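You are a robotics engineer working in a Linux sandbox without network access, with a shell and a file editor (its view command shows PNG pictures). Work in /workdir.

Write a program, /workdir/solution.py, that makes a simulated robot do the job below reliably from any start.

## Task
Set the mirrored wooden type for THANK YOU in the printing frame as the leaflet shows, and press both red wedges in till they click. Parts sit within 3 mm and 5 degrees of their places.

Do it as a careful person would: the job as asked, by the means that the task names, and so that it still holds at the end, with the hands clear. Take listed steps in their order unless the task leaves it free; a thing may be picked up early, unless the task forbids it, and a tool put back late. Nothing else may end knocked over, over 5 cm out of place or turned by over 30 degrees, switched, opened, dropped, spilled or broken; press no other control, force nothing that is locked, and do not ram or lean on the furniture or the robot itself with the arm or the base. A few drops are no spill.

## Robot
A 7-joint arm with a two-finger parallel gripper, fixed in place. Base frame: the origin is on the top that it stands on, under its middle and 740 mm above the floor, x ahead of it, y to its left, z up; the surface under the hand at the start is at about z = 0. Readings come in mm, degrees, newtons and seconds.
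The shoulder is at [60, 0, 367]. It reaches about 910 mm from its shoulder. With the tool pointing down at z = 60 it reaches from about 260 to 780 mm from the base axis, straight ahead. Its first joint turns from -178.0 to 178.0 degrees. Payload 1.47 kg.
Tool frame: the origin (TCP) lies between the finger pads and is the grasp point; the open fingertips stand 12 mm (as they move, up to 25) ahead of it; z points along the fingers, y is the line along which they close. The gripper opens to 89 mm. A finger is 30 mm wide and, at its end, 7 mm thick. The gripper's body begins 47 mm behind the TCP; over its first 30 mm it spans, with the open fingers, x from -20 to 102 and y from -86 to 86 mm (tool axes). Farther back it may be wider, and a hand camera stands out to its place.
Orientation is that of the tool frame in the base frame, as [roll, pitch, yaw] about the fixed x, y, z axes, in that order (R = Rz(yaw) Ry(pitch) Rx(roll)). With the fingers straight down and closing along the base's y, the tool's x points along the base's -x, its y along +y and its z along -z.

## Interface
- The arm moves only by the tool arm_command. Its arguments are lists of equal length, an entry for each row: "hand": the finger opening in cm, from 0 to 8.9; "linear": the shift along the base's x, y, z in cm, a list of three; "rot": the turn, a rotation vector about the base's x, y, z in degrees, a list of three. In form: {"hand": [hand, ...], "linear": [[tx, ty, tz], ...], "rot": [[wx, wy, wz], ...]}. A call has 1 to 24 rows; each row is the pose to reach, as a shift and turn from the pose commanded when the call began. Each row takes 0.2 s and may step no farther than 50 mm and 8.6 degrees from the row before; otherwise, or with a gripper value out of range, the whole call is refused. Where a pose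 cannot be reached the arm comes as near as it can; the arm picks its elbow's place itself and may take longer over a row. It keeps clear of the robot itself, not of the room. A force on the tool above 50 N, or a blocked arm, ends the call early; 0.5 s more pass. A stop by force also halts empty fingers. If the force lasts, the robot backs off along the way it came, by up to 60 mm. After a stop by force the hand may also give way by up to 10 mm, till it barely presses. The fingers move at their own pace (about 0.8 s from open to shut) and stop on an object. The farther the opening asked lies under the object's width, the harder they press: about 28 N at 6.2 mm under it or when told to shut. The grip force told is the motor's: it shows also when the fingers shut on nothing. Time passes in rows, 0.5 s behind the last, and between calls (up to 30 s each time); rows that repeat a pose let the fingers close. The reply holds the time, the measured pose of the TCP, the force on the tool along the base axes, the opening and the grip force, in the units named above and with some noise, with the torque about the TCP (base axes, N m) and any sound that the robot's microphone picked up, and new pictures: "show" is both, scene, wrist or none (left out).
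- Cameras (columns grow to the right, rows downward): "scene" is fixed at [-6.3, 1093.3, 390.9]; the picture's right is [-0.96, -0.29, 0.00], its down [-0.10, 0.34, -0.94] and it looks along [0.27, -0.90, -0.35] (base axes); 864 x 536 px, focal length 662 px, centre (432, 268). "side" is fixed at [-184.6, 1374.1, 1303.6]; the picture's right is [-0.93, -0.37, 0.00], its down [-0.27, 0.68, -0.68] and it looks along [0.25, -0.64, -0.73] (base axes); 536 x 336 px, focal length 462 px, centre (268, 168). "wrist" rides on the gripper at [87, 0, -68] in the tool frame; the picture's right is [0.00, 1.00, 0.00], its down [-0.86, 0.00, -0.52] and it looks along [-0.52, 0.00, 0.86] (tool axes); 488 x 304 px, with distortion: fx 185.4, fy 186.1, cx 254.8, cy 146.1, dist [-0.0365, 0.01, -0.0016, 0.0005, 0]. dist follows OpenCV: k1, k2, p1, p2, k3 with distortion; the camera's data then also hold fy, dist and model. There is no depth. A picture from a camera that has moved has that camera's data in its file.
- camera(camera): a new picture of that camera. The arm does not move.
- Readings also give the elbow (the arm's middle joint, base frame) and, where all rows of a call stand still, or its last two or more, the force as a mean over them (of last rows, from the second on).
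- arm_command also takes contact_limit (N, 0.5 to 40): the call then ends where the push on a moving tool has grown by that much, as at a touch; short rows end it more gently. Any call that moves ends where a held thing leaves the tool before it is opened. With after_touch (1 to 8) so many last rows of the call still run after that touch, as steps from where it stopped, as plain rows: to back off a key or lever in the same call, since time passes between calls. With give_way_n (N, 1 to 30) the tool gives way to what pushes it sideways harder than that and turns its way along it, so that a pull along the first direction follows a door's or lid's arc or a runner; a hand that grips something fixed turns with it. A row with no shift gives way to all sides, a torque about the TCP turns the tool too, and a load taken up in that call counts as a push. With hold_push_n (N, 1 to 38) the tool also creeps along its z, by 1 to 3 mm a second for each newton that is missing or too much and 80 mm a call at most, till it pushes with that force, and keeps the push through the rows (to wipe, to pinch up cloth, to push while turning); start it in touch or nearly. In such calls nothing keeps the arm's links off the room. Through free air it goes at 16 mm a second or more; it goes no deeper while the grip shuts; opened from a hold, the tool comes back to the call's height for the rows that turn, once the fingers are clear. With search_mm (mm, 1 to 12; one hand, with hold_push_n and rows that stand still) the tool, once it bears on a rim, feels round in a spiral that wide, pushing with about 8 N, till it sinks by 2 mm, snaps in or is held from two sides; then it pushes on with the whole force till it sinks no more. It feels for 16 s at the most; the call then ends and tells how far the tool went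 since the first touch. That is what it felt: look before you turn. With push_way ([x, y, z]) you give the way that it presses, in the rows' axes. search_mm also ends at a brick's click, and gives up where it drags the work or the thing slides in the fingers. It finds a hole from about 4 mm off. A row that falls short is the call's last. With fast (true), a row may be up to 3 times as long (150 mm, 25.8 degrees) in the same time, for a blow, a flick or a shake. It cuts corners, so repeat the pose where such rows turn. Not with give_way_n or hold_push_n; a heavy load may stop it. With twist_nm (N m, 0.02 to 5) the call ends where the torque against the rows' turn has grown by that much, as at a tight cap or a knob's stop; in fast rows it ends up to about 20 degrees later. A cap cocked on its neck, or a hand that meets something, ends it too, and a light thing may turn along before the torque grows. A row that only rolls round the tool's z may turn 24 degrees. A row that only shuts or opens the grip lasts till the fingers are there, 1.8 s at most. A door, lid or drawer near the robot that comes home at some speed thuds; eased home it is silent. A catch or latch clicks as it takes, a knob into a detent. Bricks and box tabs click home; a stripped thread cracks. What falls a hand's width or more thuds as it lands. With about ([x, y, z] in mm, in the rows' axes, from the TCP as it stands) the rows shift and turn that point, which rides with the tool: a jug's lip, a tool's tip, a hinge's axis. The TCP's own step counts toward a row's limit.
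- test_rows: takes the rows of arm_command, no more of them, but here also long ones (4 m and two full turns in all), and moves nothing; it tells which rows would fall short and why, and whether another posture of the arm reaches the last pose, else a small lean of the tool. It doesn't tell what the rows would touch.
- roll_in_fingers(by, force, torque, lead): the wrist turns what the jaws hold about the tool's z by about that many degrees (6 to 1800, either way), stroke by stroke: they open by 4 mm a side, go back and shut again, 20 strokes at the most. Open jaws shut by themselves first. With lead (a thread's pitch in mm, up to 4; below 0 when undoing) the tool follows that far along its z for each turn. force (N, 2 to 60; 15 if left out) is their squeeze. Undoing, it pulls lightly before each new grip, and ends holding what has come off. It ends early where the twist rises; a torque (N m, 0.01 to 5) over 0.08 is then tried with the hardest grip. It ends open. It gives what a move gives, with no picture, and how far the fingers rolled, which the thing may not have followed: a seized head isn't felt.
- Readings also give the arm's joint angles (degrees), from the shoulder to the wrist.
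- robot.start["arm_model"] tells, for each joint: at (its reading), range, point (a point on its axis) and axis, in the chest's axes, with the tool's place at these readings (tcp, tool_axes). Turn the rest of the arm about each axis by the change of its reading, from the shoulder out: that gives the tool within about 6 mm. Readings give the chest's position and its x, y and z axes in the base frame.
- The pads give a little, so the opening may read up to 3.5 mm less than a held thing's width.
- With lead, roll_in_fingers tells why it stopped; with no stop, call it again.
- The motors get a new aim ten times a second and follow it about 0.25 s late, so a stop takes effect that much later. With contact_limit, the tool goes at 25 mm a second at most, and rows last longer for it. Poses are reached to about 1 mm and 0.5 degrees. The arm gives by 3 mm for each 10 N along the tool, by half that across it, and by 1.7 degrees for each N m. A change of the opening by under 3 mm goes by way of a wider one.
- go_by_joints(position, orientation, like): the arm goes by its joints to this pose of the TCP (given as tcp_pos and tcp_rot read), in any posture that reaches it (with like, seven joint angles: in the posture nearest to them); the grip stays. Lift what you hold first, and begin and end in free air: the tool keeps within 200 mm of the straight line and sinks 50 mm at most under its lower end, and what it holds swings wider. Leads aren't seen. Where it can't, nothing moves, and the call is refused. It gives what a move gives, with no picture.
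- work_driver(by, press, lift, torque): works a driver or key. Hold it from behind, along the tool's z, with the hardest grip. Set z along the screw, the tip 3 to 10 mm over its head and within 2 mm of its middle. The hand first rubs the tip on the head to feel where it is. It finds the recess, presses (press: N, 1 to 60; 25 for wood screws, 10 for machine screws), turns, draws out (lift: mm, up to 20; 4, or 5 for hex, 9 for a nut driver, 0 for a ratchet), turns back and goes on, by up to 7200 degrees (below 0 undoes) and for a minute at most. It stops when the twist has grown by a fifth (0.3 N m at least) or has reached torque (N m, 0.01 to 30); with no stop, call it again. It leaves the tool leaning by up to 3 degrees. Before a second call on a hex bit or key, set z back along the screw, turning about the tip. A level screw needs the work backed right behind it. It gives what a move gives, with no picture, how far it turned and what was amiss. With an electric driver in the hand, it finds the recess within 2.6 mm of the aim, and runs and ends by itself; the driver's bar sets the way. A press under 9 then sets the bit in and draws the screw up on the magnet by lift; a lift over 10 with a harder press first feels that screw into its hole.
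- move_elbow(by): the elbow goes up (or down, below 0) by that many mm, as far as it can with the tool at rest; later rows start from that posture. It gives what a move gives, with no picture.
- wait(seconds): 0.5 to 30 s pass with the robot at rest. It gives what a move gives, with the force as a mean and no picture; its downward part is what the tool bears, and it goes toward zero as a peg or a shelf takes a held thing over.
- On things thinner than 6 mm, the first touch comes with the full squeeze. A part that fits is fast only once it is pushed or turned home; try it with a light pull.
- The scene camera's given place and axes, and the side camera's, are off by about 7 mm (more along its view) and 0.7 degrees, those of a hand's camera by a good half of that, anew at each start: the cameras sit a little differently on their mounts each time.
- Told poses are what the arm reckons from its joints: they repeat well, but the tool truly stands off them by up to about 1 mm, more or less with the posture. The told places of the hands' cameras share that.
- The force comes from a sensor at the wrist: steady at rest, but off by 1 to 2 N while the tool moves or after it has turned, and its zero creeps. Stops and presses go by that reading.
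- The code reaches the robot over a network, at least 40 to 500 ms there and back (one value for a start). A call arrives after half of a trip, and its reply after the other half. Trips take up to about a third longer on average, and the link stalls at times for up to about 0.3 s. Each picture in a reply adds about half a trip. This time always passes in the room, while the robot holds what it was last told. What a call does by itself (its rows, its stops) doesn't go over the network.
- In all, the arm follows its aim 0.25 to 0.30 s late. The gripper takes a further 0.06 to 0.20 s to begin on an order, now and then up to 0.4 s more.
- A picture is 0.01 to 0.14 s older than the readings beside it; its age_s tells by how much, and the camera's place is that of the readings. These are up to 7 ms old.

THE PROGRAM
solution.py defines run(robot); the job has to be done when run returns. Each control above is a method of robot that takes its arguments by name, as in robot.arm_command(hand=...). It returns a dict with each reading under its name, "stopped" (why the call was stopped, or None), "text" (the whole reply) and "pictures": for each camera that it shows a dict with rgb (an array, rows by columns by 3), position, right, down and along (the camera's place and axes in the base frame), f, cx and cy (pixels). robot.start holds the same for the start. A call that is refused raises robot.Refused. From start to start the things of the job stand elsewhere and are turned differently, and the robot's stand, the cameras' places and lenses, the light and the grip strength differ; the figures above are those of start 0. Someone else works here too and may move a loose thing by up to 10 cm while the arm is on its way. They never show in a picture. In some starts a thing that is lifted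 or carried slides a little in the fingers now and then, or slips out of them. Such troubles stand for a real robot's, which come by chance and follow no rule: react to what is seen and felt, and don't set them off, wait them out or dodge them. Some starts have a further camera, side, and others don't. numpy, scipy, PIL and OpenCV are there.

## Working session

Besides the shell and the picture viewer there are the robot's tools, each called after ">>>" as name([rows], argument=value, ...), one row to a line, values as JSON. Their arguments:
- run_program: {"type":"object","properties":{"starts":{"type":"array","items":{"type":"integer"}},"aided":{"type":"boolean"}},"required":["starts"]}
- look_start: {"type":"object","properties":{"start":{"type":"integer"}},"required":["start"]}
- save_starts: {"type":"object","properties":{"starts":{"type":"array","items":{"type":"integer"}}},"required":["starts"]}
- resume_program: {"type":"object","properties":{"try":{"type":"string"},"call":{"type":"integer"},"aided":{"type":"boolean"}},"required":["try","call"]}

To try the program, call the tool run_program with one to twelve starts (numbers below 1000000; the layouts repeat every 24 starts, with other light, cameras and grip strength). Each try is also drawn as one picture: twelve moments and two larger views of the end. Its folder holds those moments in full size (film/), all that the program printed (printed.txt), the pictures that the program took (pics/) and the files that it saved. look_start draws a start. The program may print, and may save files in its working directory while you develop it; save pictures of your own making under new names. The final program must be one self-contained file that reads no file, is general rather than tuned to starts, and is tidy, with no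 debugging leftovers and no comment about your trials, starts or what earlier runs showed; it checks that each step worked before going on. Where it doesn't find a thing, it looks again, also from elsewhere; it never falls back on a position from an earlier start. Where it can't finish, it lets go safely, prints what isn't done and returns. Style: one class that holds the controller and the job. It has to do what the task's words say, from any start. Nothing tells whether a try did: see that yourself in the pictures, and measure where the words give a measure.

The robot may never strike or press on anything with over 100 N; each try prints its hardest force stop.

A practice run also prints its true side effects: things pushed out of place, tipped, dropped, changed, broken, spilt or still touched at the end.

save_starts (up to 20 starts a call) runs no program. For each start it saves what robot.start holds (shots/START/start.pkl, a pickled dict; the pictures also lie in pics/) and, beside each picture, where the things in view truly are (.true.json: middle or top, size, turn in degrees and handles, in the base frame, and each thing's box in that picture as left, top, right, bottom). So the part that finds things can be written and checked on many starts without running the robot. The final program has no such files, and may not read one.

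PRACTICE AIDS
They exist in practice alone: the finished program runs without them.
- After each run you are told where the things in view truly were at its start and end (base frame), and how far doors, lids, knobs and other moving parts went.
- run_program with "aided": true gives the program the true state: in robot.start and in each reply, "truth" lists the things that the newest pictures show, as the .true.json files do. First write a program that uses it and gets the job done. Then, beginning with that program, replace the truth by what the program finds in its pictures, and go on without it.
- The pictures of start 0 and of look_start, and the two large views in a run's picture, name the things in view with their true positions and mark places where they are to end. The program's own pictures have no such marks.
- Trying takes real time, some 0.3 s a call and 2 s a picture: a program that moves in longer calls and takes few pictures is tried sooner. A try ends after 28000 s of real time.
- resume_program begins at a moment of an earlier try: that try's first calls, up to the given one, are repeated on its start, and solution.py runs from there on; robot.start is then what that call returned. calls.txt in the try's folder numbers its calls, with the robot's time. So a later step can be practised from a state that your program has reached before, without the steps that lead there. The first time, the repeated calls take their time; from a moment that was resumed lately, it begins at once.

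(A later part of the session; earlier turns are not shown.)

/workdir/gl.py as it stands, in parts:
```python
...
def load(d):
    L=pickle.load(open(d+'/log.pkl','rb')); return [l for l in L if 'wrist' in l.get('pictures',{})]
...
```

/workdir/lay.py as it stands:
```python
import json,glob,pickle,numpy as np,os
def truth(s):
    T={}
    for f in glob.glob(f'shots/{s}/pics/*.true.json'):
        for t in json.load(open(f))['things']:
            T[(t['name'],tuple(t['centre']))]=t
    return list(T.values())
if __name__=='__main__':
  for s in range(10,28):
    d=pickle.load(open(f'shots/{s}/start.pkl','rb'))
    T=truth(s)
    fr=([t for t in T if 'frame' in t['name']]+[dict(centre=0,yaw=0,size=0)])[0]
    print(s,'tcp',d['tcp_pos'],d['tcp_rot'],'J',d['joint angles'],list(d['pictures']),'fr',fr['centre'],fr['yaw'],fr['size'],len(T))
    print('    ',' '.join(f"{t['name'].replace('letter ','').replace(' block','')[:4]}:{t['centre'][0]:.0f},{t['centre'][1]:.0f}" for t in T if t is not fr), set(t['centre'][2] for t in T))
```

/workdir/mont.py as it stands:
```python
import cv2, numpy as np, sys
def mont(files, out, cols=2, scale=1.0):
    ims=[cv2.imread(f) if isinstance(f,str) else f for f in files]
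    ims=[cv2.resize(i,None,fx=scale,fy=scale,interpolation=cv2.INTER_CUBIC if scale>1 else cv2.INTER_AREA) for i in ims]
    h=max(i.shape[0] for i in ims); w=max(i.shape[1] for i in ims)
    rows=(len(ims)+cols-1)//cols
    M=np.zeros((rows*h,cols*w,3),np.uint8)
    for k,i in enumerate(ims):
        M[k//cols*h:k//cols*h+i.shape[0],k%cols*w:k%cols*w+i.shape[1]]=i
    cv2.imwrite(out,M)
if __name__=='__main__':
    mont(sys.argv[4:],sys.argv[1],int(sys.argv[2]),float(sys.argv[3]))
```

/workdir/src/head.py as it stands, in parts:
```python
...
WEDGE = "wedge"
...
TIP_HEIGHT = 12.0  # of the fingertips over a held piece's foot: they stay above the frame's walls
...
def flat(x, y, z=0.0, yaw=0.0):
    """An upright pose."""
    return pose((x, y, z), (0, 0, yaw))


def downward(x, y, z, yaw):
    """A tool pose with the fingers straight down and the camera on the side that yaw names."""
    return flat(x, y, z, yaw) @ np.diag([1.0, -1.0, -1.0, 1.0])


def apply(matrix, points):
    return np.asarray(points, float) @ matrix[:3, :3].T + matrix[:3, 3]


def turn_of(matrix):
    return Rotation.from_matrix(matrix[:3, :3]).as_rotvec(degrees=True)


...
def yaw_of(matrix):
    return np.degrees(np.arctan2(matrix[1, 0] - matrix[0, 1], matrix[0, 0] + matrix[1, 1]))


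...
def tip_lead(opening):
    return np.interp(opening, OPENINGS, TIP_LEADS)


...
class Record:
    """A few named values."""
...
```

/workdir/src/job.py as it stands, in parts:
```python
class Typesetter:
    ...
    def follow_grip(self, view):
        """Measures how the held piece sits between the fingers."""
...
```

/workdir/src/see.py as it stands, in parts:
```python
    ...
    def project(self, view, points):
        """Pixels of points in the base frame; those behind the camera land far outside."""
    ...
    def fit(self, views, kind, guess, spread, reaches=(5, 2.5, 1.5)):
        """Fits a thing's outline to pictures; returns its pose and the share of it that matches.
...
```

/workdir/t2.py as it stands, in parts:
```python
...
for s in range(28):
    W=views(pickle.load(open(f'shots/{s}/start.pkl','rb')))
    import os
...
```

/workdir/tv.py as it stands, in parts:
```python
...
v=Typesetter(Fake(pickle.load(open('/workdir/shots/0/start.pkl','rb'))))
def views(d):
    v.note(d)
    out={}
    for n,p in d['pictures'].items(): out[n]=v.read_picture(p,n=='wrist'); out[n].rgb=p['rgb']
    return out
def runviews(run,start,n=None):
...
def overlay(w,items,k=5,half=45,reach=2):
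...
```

View /workdir/runs/010_start20/film.png

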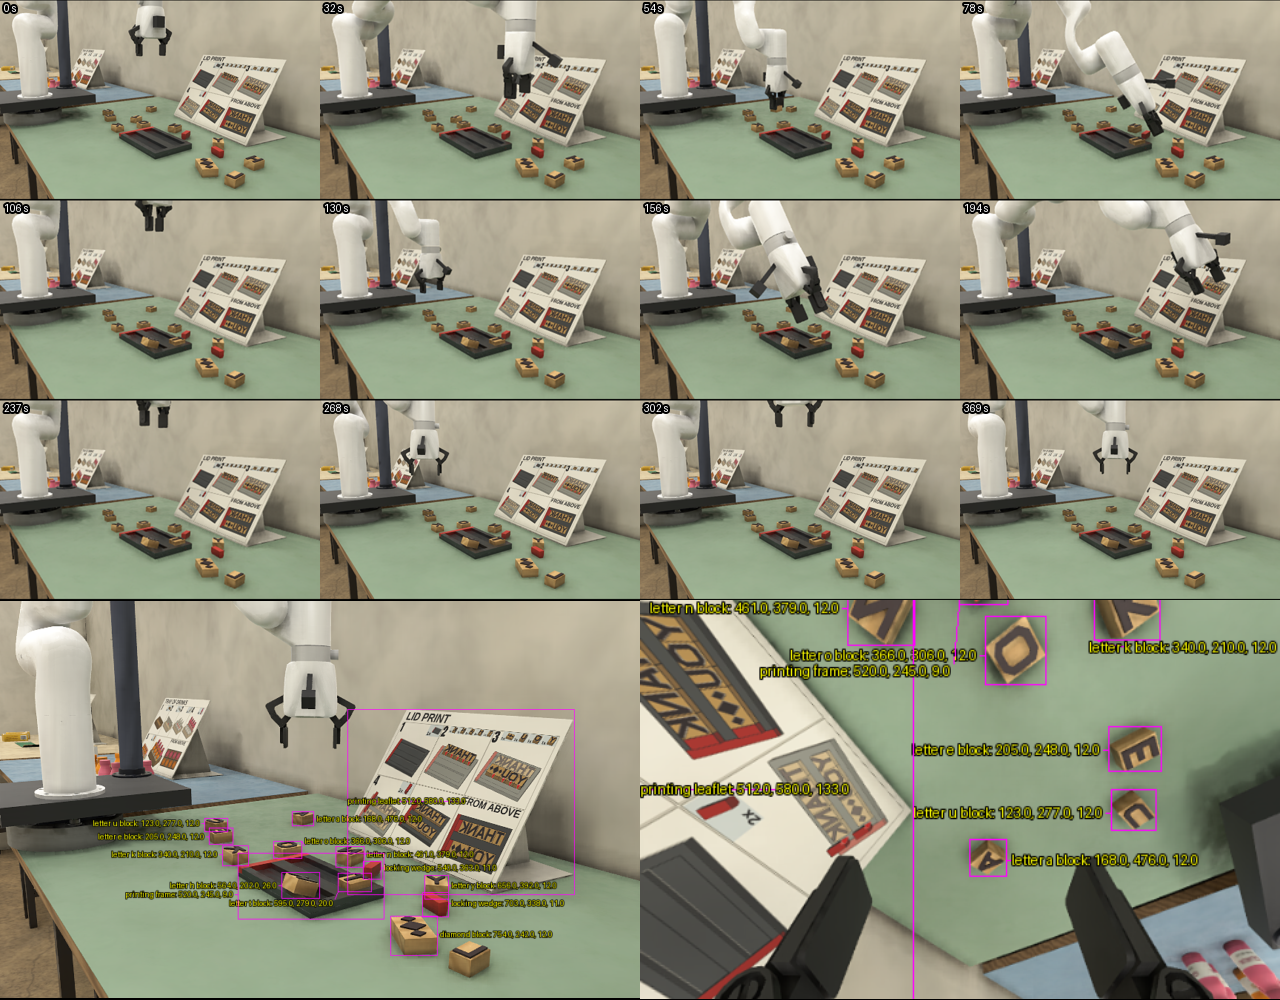

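```bash
cd /workdir
cat > t12.py <<'E'
exec(open('tv.py').read())
for s,t in ((1,(500,580,-1)),(2,(494,477,-87)),(7,(578,347,-88)),(12,(421,-580,179)),(14,(524,192,-136)),(20,(512,580,-7))):
    st=pickle.load(open(f'runs/010_start{s}/state.pkl','rb'))
    d=inv(flat(t[0],t[1],0,t[2]))@st['sheet']; print(s,d[:2,3],yaw_of(d),'mount',st['mount'][:3,3],turn_of(st['mount']))
d=pickle.load(open('shots/0/start.pkl','rb')); print(d['arm_model'])
W=runviews(10,1)
H=[w for w in W if 37<w.opening<39.4][:3]
ims=[]
for w in H:
    g=inv(downward(-10,0,TIP_HEIGHT+tip_lead(39),180)); v.held=Record(kind=WEDGE,grip=g)
    ims.append(overlay(w,[(WEDGE,w.tool@g)],k=5,half=50,reach=3))
    v.follow_grip(w)
    ims.append(overlay(w,[(WEDGE,w.tool@v.held.grip)],k=5,half=50,reach=3))
mont(ims[:4],'v/a.png',2,1)
E
python3 t12.py; head -9 runs/010_start1/printed.txt | cut -c1-200
```

```text
1 [ -2.39 -92.06] 5.550833299690609e-17 mount [2.24 3.89 2.4 ] [-0.22 -0.12 -0.28]
2 [  4.07 -94.34] -3.8306960510286826e-14 mount [-1.92 -1.62  3.27] [-0.19  0.45  0.13]
7 [  3.72 -94.19] -1.2431895226585032e-14 mount [ 1.31  4.36 -1.18] [-0.26  0.23  0.21]
12 [ -1.39 -92.04] 5.5508332996905856e-17 mount [1.5  3.03 5.65] [-0.36  0.51  0.02]
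14 [ 15.77 -93.08] 4.308159730072046e-14 mount [-0.04 -5.08 -3.8 ] [-0.01 -0.21 -0.1 ]
20 [ -4.67 -93.26] 3.950919019658012e-15 mount [ 2.6  -5.19 10.34] [-0.16  0.28 -0.13]
{'at': [76.65, -15.43, 6.29, 146.16, 1.8, 49.07, -98.51], 'range': [[-175.0, 175.0], [-116.0, 118.0], [-175.0, 175.0], [-3.0, 181.0], [-175.0, 175.0], [-95.0, 178.0], [-175.0, 175.0]], 'point': [[60.0, 0.0, 0.0], [60.0, 0.0, 0.0], [42.0, -75.9, 282.5], [48.0, -25.6, 296.4], [92.1, 281.2, 131.2], [92.1, 281.2, 131.2], [103.8, 356.5, 34.4]], 'axis': [[0.0, 0.0, 1.0], [-0.973, 0.2309, 0.0], [-0.0615, -0.2589, 0.9639], [-0.9915, 0.1267, -0.0292], [0.1149, 0.7483, -0.6533], [-0.9891, 0.1471, -0.0054], [0.0057, 0.0016, -1.0]], 'slides': [False, False, False, False, False, False, False], 'tcp': [104.7, 356.7, -115.4], 'tool_axes': [[-1.0, -0.0009, -0.0057], [-0.0009, 1.0, 0.0016], [0.0057, 0.0016, -1.0]]}
  grip [ 1.46  0.   -0.35] [  0.02 -11.26  -0.19] 0.26153846153846155 (4, -8, 20)
[0] survey [404. 252.] -1.00 0.42751956 [504. 488.] 0.00 0.75589633
[21] mount [ 2.1  4.   2.7 -0.2 -0.1 -0.1] n [2, 2, 3, 2] rms 0.09
[26] mount [ 2.2  3.9  2.4 -0.2 -0.1 -0.3] n [2, 2, 3, 3, 2, 2, 2] rms 0.09
[26] mount [ 2.2  3.9  2.4 -0.2 -0.1 -0.3] n [2, 3, 2, 3, 2, 2, 2] rms 0.09
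[26] calibrated [419.2 245.2] 0.05 0.99 [2.2 3.9 2.4] [-0.2 -0.1 -0.3]
[26]   stock  0 leads [(720, 303), (723, 414), (602, 217), (610, 317), (548, 441), (307, 91), (443, 387), (341, 385), (247, 347), (85, 269), (119, 364), (123, 561)]
[26]   stock N(448,369,0.93) D(702,315,0.83) H(596,209,0.84) T(609,303,0.82) w(355,361,1.00) w(554,418,0.91) 6 leads [(730, 250), (714, 392), (123, 561), (119, 364), (85, 269), (247, 347), (307, 91)]
[26]   stock  6 leads [(740, 246), (726, 393), (325, 79), (117, 244), (153, 336), (159, 522), (247, 347), (85, 269), (119, 364), (123, 561)]
[26]   stock K(272,319,0.96) N(448,369,0.89) U(315,81,0.91) w(355,362,1.00) w(553,418,0.98) 8 leads [(793, -117), (731, 250), (123, 561), (119, 364), (85, 269), (247, 347), (159, 522), (153, 336), (11Traceback (most recent call last):
  File "/workdir/t12.py", line 12, in <module>
    v.follow_grip(w)
    ~~~~~~~~~~~~~^^^
  File "<string>", line 596, in follow_grip
Setback: the piece has slid in the fingers
```

View /workdir/v/a.png

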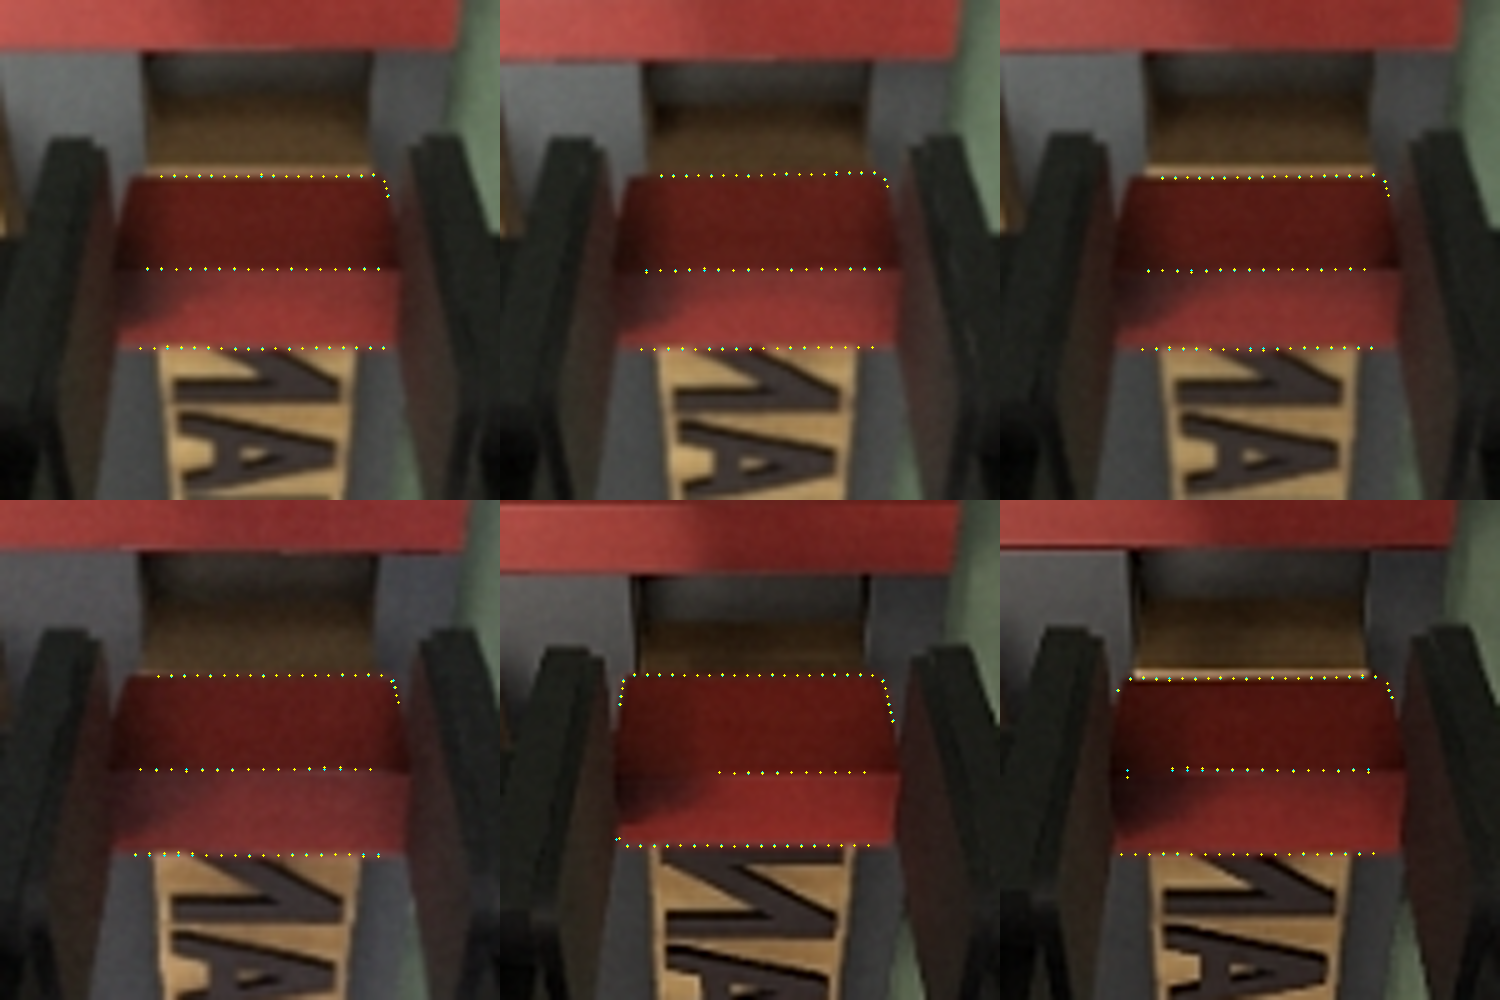

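```bash
cd /workdir && cat > t12.py <<'E'
exec(open('tv.py').read())
W=runviews(10,1)
H=[w for w in W if 37<w.opening<39.4][:3]
ims=[]
for w in H:
    g=inv(downward(-10,0,TIP_HEIGHT+tip_lead(39),0)); v.held=Record(kind=WEDGE,grip=g)
    ims.append(overlay(w,[(WEDGE,w.tool@g)],k=5,half=60,reach=3))
    v.follow_grip(w)
    ims.append(overlay(w,[(WEDGE,w.tool@v.held.grip)],k=5,half=60,reach=3))
mont(ims[:4],'v/a.png',2,1)
E
python3 t12.py
```

```text
  grip [8.71 1.15 7.3 ] [-0.   -6.3   0.05] 0.84375 (0, 0, -10)
  grip [ 5.51 -1.28  5.11] [-0.   -4.63  0.42] 0.8253968253968254 (0, 0, 0)
  grip [7.19 0.7  6.9 ] [ 0.   -4.77  0.28] 0.8153846153846154 (0, 0, 0)
```

View /workdir/v/a.png

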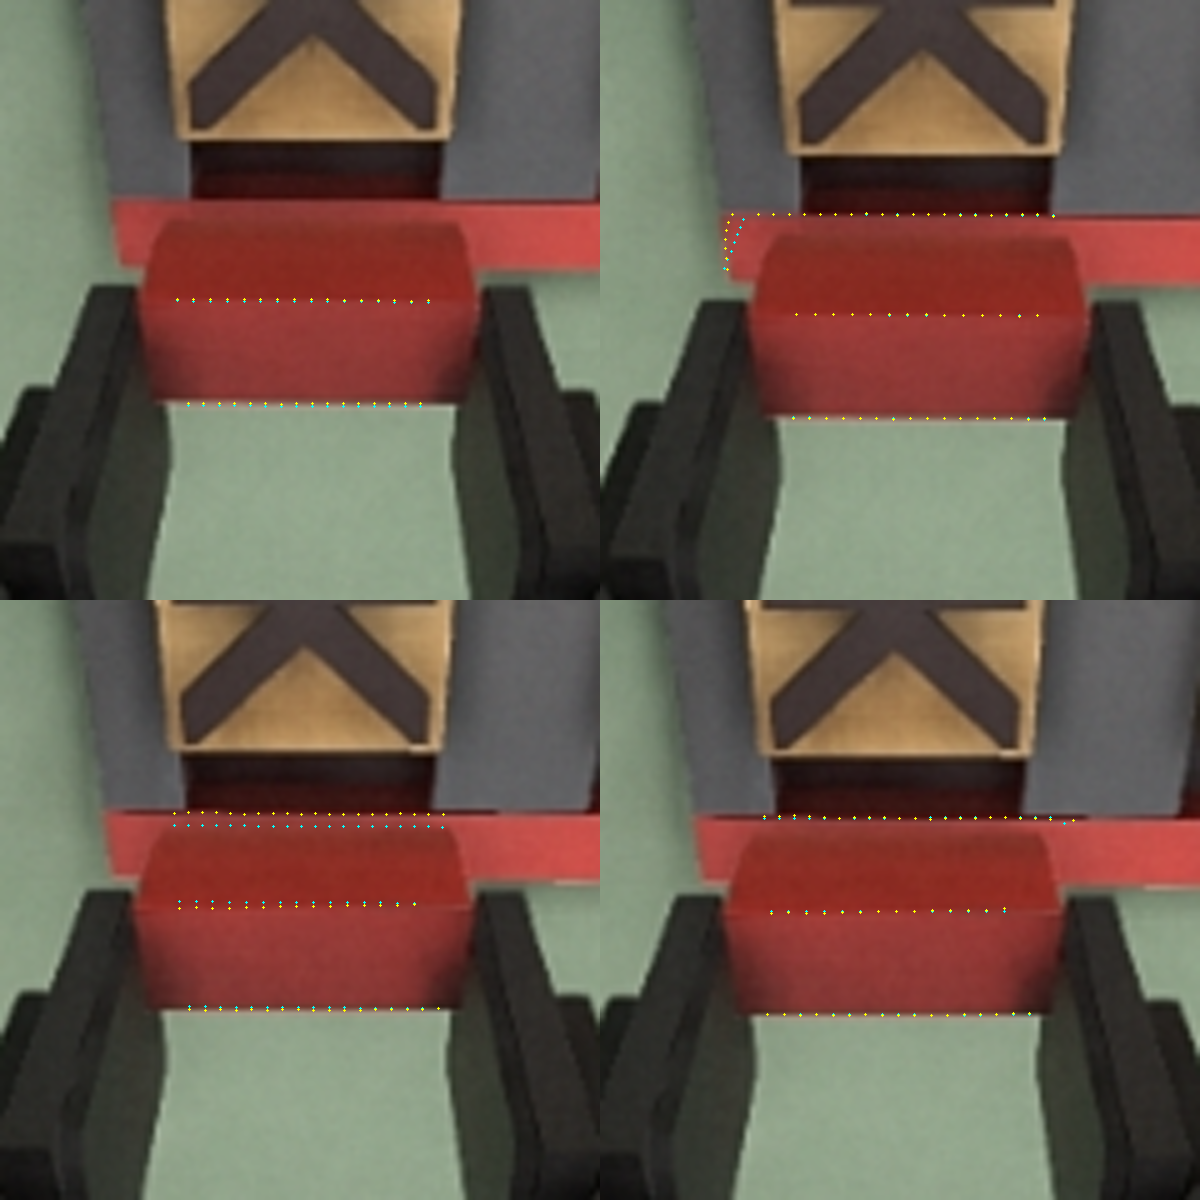

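```bash
cd /workdir && cat > t13.py <<'E'
exec(open('tv.py').read())
ims=[]
for s in (0,7,20,14):
    d=pickle.load(open(f'shots/{s}/start.pkl','rb')); V=views(d)
    T=truth(s); fr=[t for t in T if 'frame' in t['name']][0]; F=flat(*fr['centre'][:2],0,fr['yaw'])
    x,y=np.meshgrid(np.arange(-700,700,2.),np.arange(600,-500,-2.)); P=apply(F,np.stack([x,y,0*x],-1))
    w=V.get('side',V['scene']); px=v.project(w,P).astype(np.float32)
    im=cv2.remap(w.rgb[...,::-1].copy(),px,None,cv2.INTER_LINEAR)
    for k in range(-400,600,100): cv2.line(im,(0,300-k//2),(20,300-k//2),(255,255,0),1); cv2.putText(im,str(k),(22,304-k//2),0,.4,(255,255,0))
    b=apply(inv(F),[60,0,0]); cv2.circle(im,(int(350+b[0]/2),int(300-b[1]/2)),5,(0,0,255),-1)
    ims.append(im)
mont(ims,'v/a.png',2,1)
E
python3 t13.py; ls runs/010_start14/pics | sed -n 20,40p; ls runs/010_start20/pics | sed -n 10,40p
```

```text
028_wrist.png
037_wrist.json
037_wrist.png
041_wrist.json
041_wrist.png
050_wrist.json
050_wrist.png
059_wrist.json
059_wrist.png
063_wrist.json
063_wrist.png
072_wrist.json
072_wrist.png
080_wrist.json
080_wrist.png
086_wrist.json
086_wrist.png
102_wrist.json
102_wrist.png
110_wrist.json
110_wrist.png
005_wrist.png
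008_wrist.json
008_wrist.png
010_wrist.json
010_wrist.png
013_wrist.json
013_wrist.png
016_wrist.json
016_wrist.png
020_wrist.json
020_wrist.png
030_wrist.json
030_wrist.png
039_wrist.json
039_wrist.png
045_wrist.json
045_wrist.png
056_wrist.json
056_wrist.png
061_wrist.json
061_wrist.png
064_wrist.json
064_wrist.png
065_scene.json
065_scene.png
067_wrist.json
067_wrist.png
070_wrist.json
070_wrist.png
072_wrist.json
072_wrist.png
```

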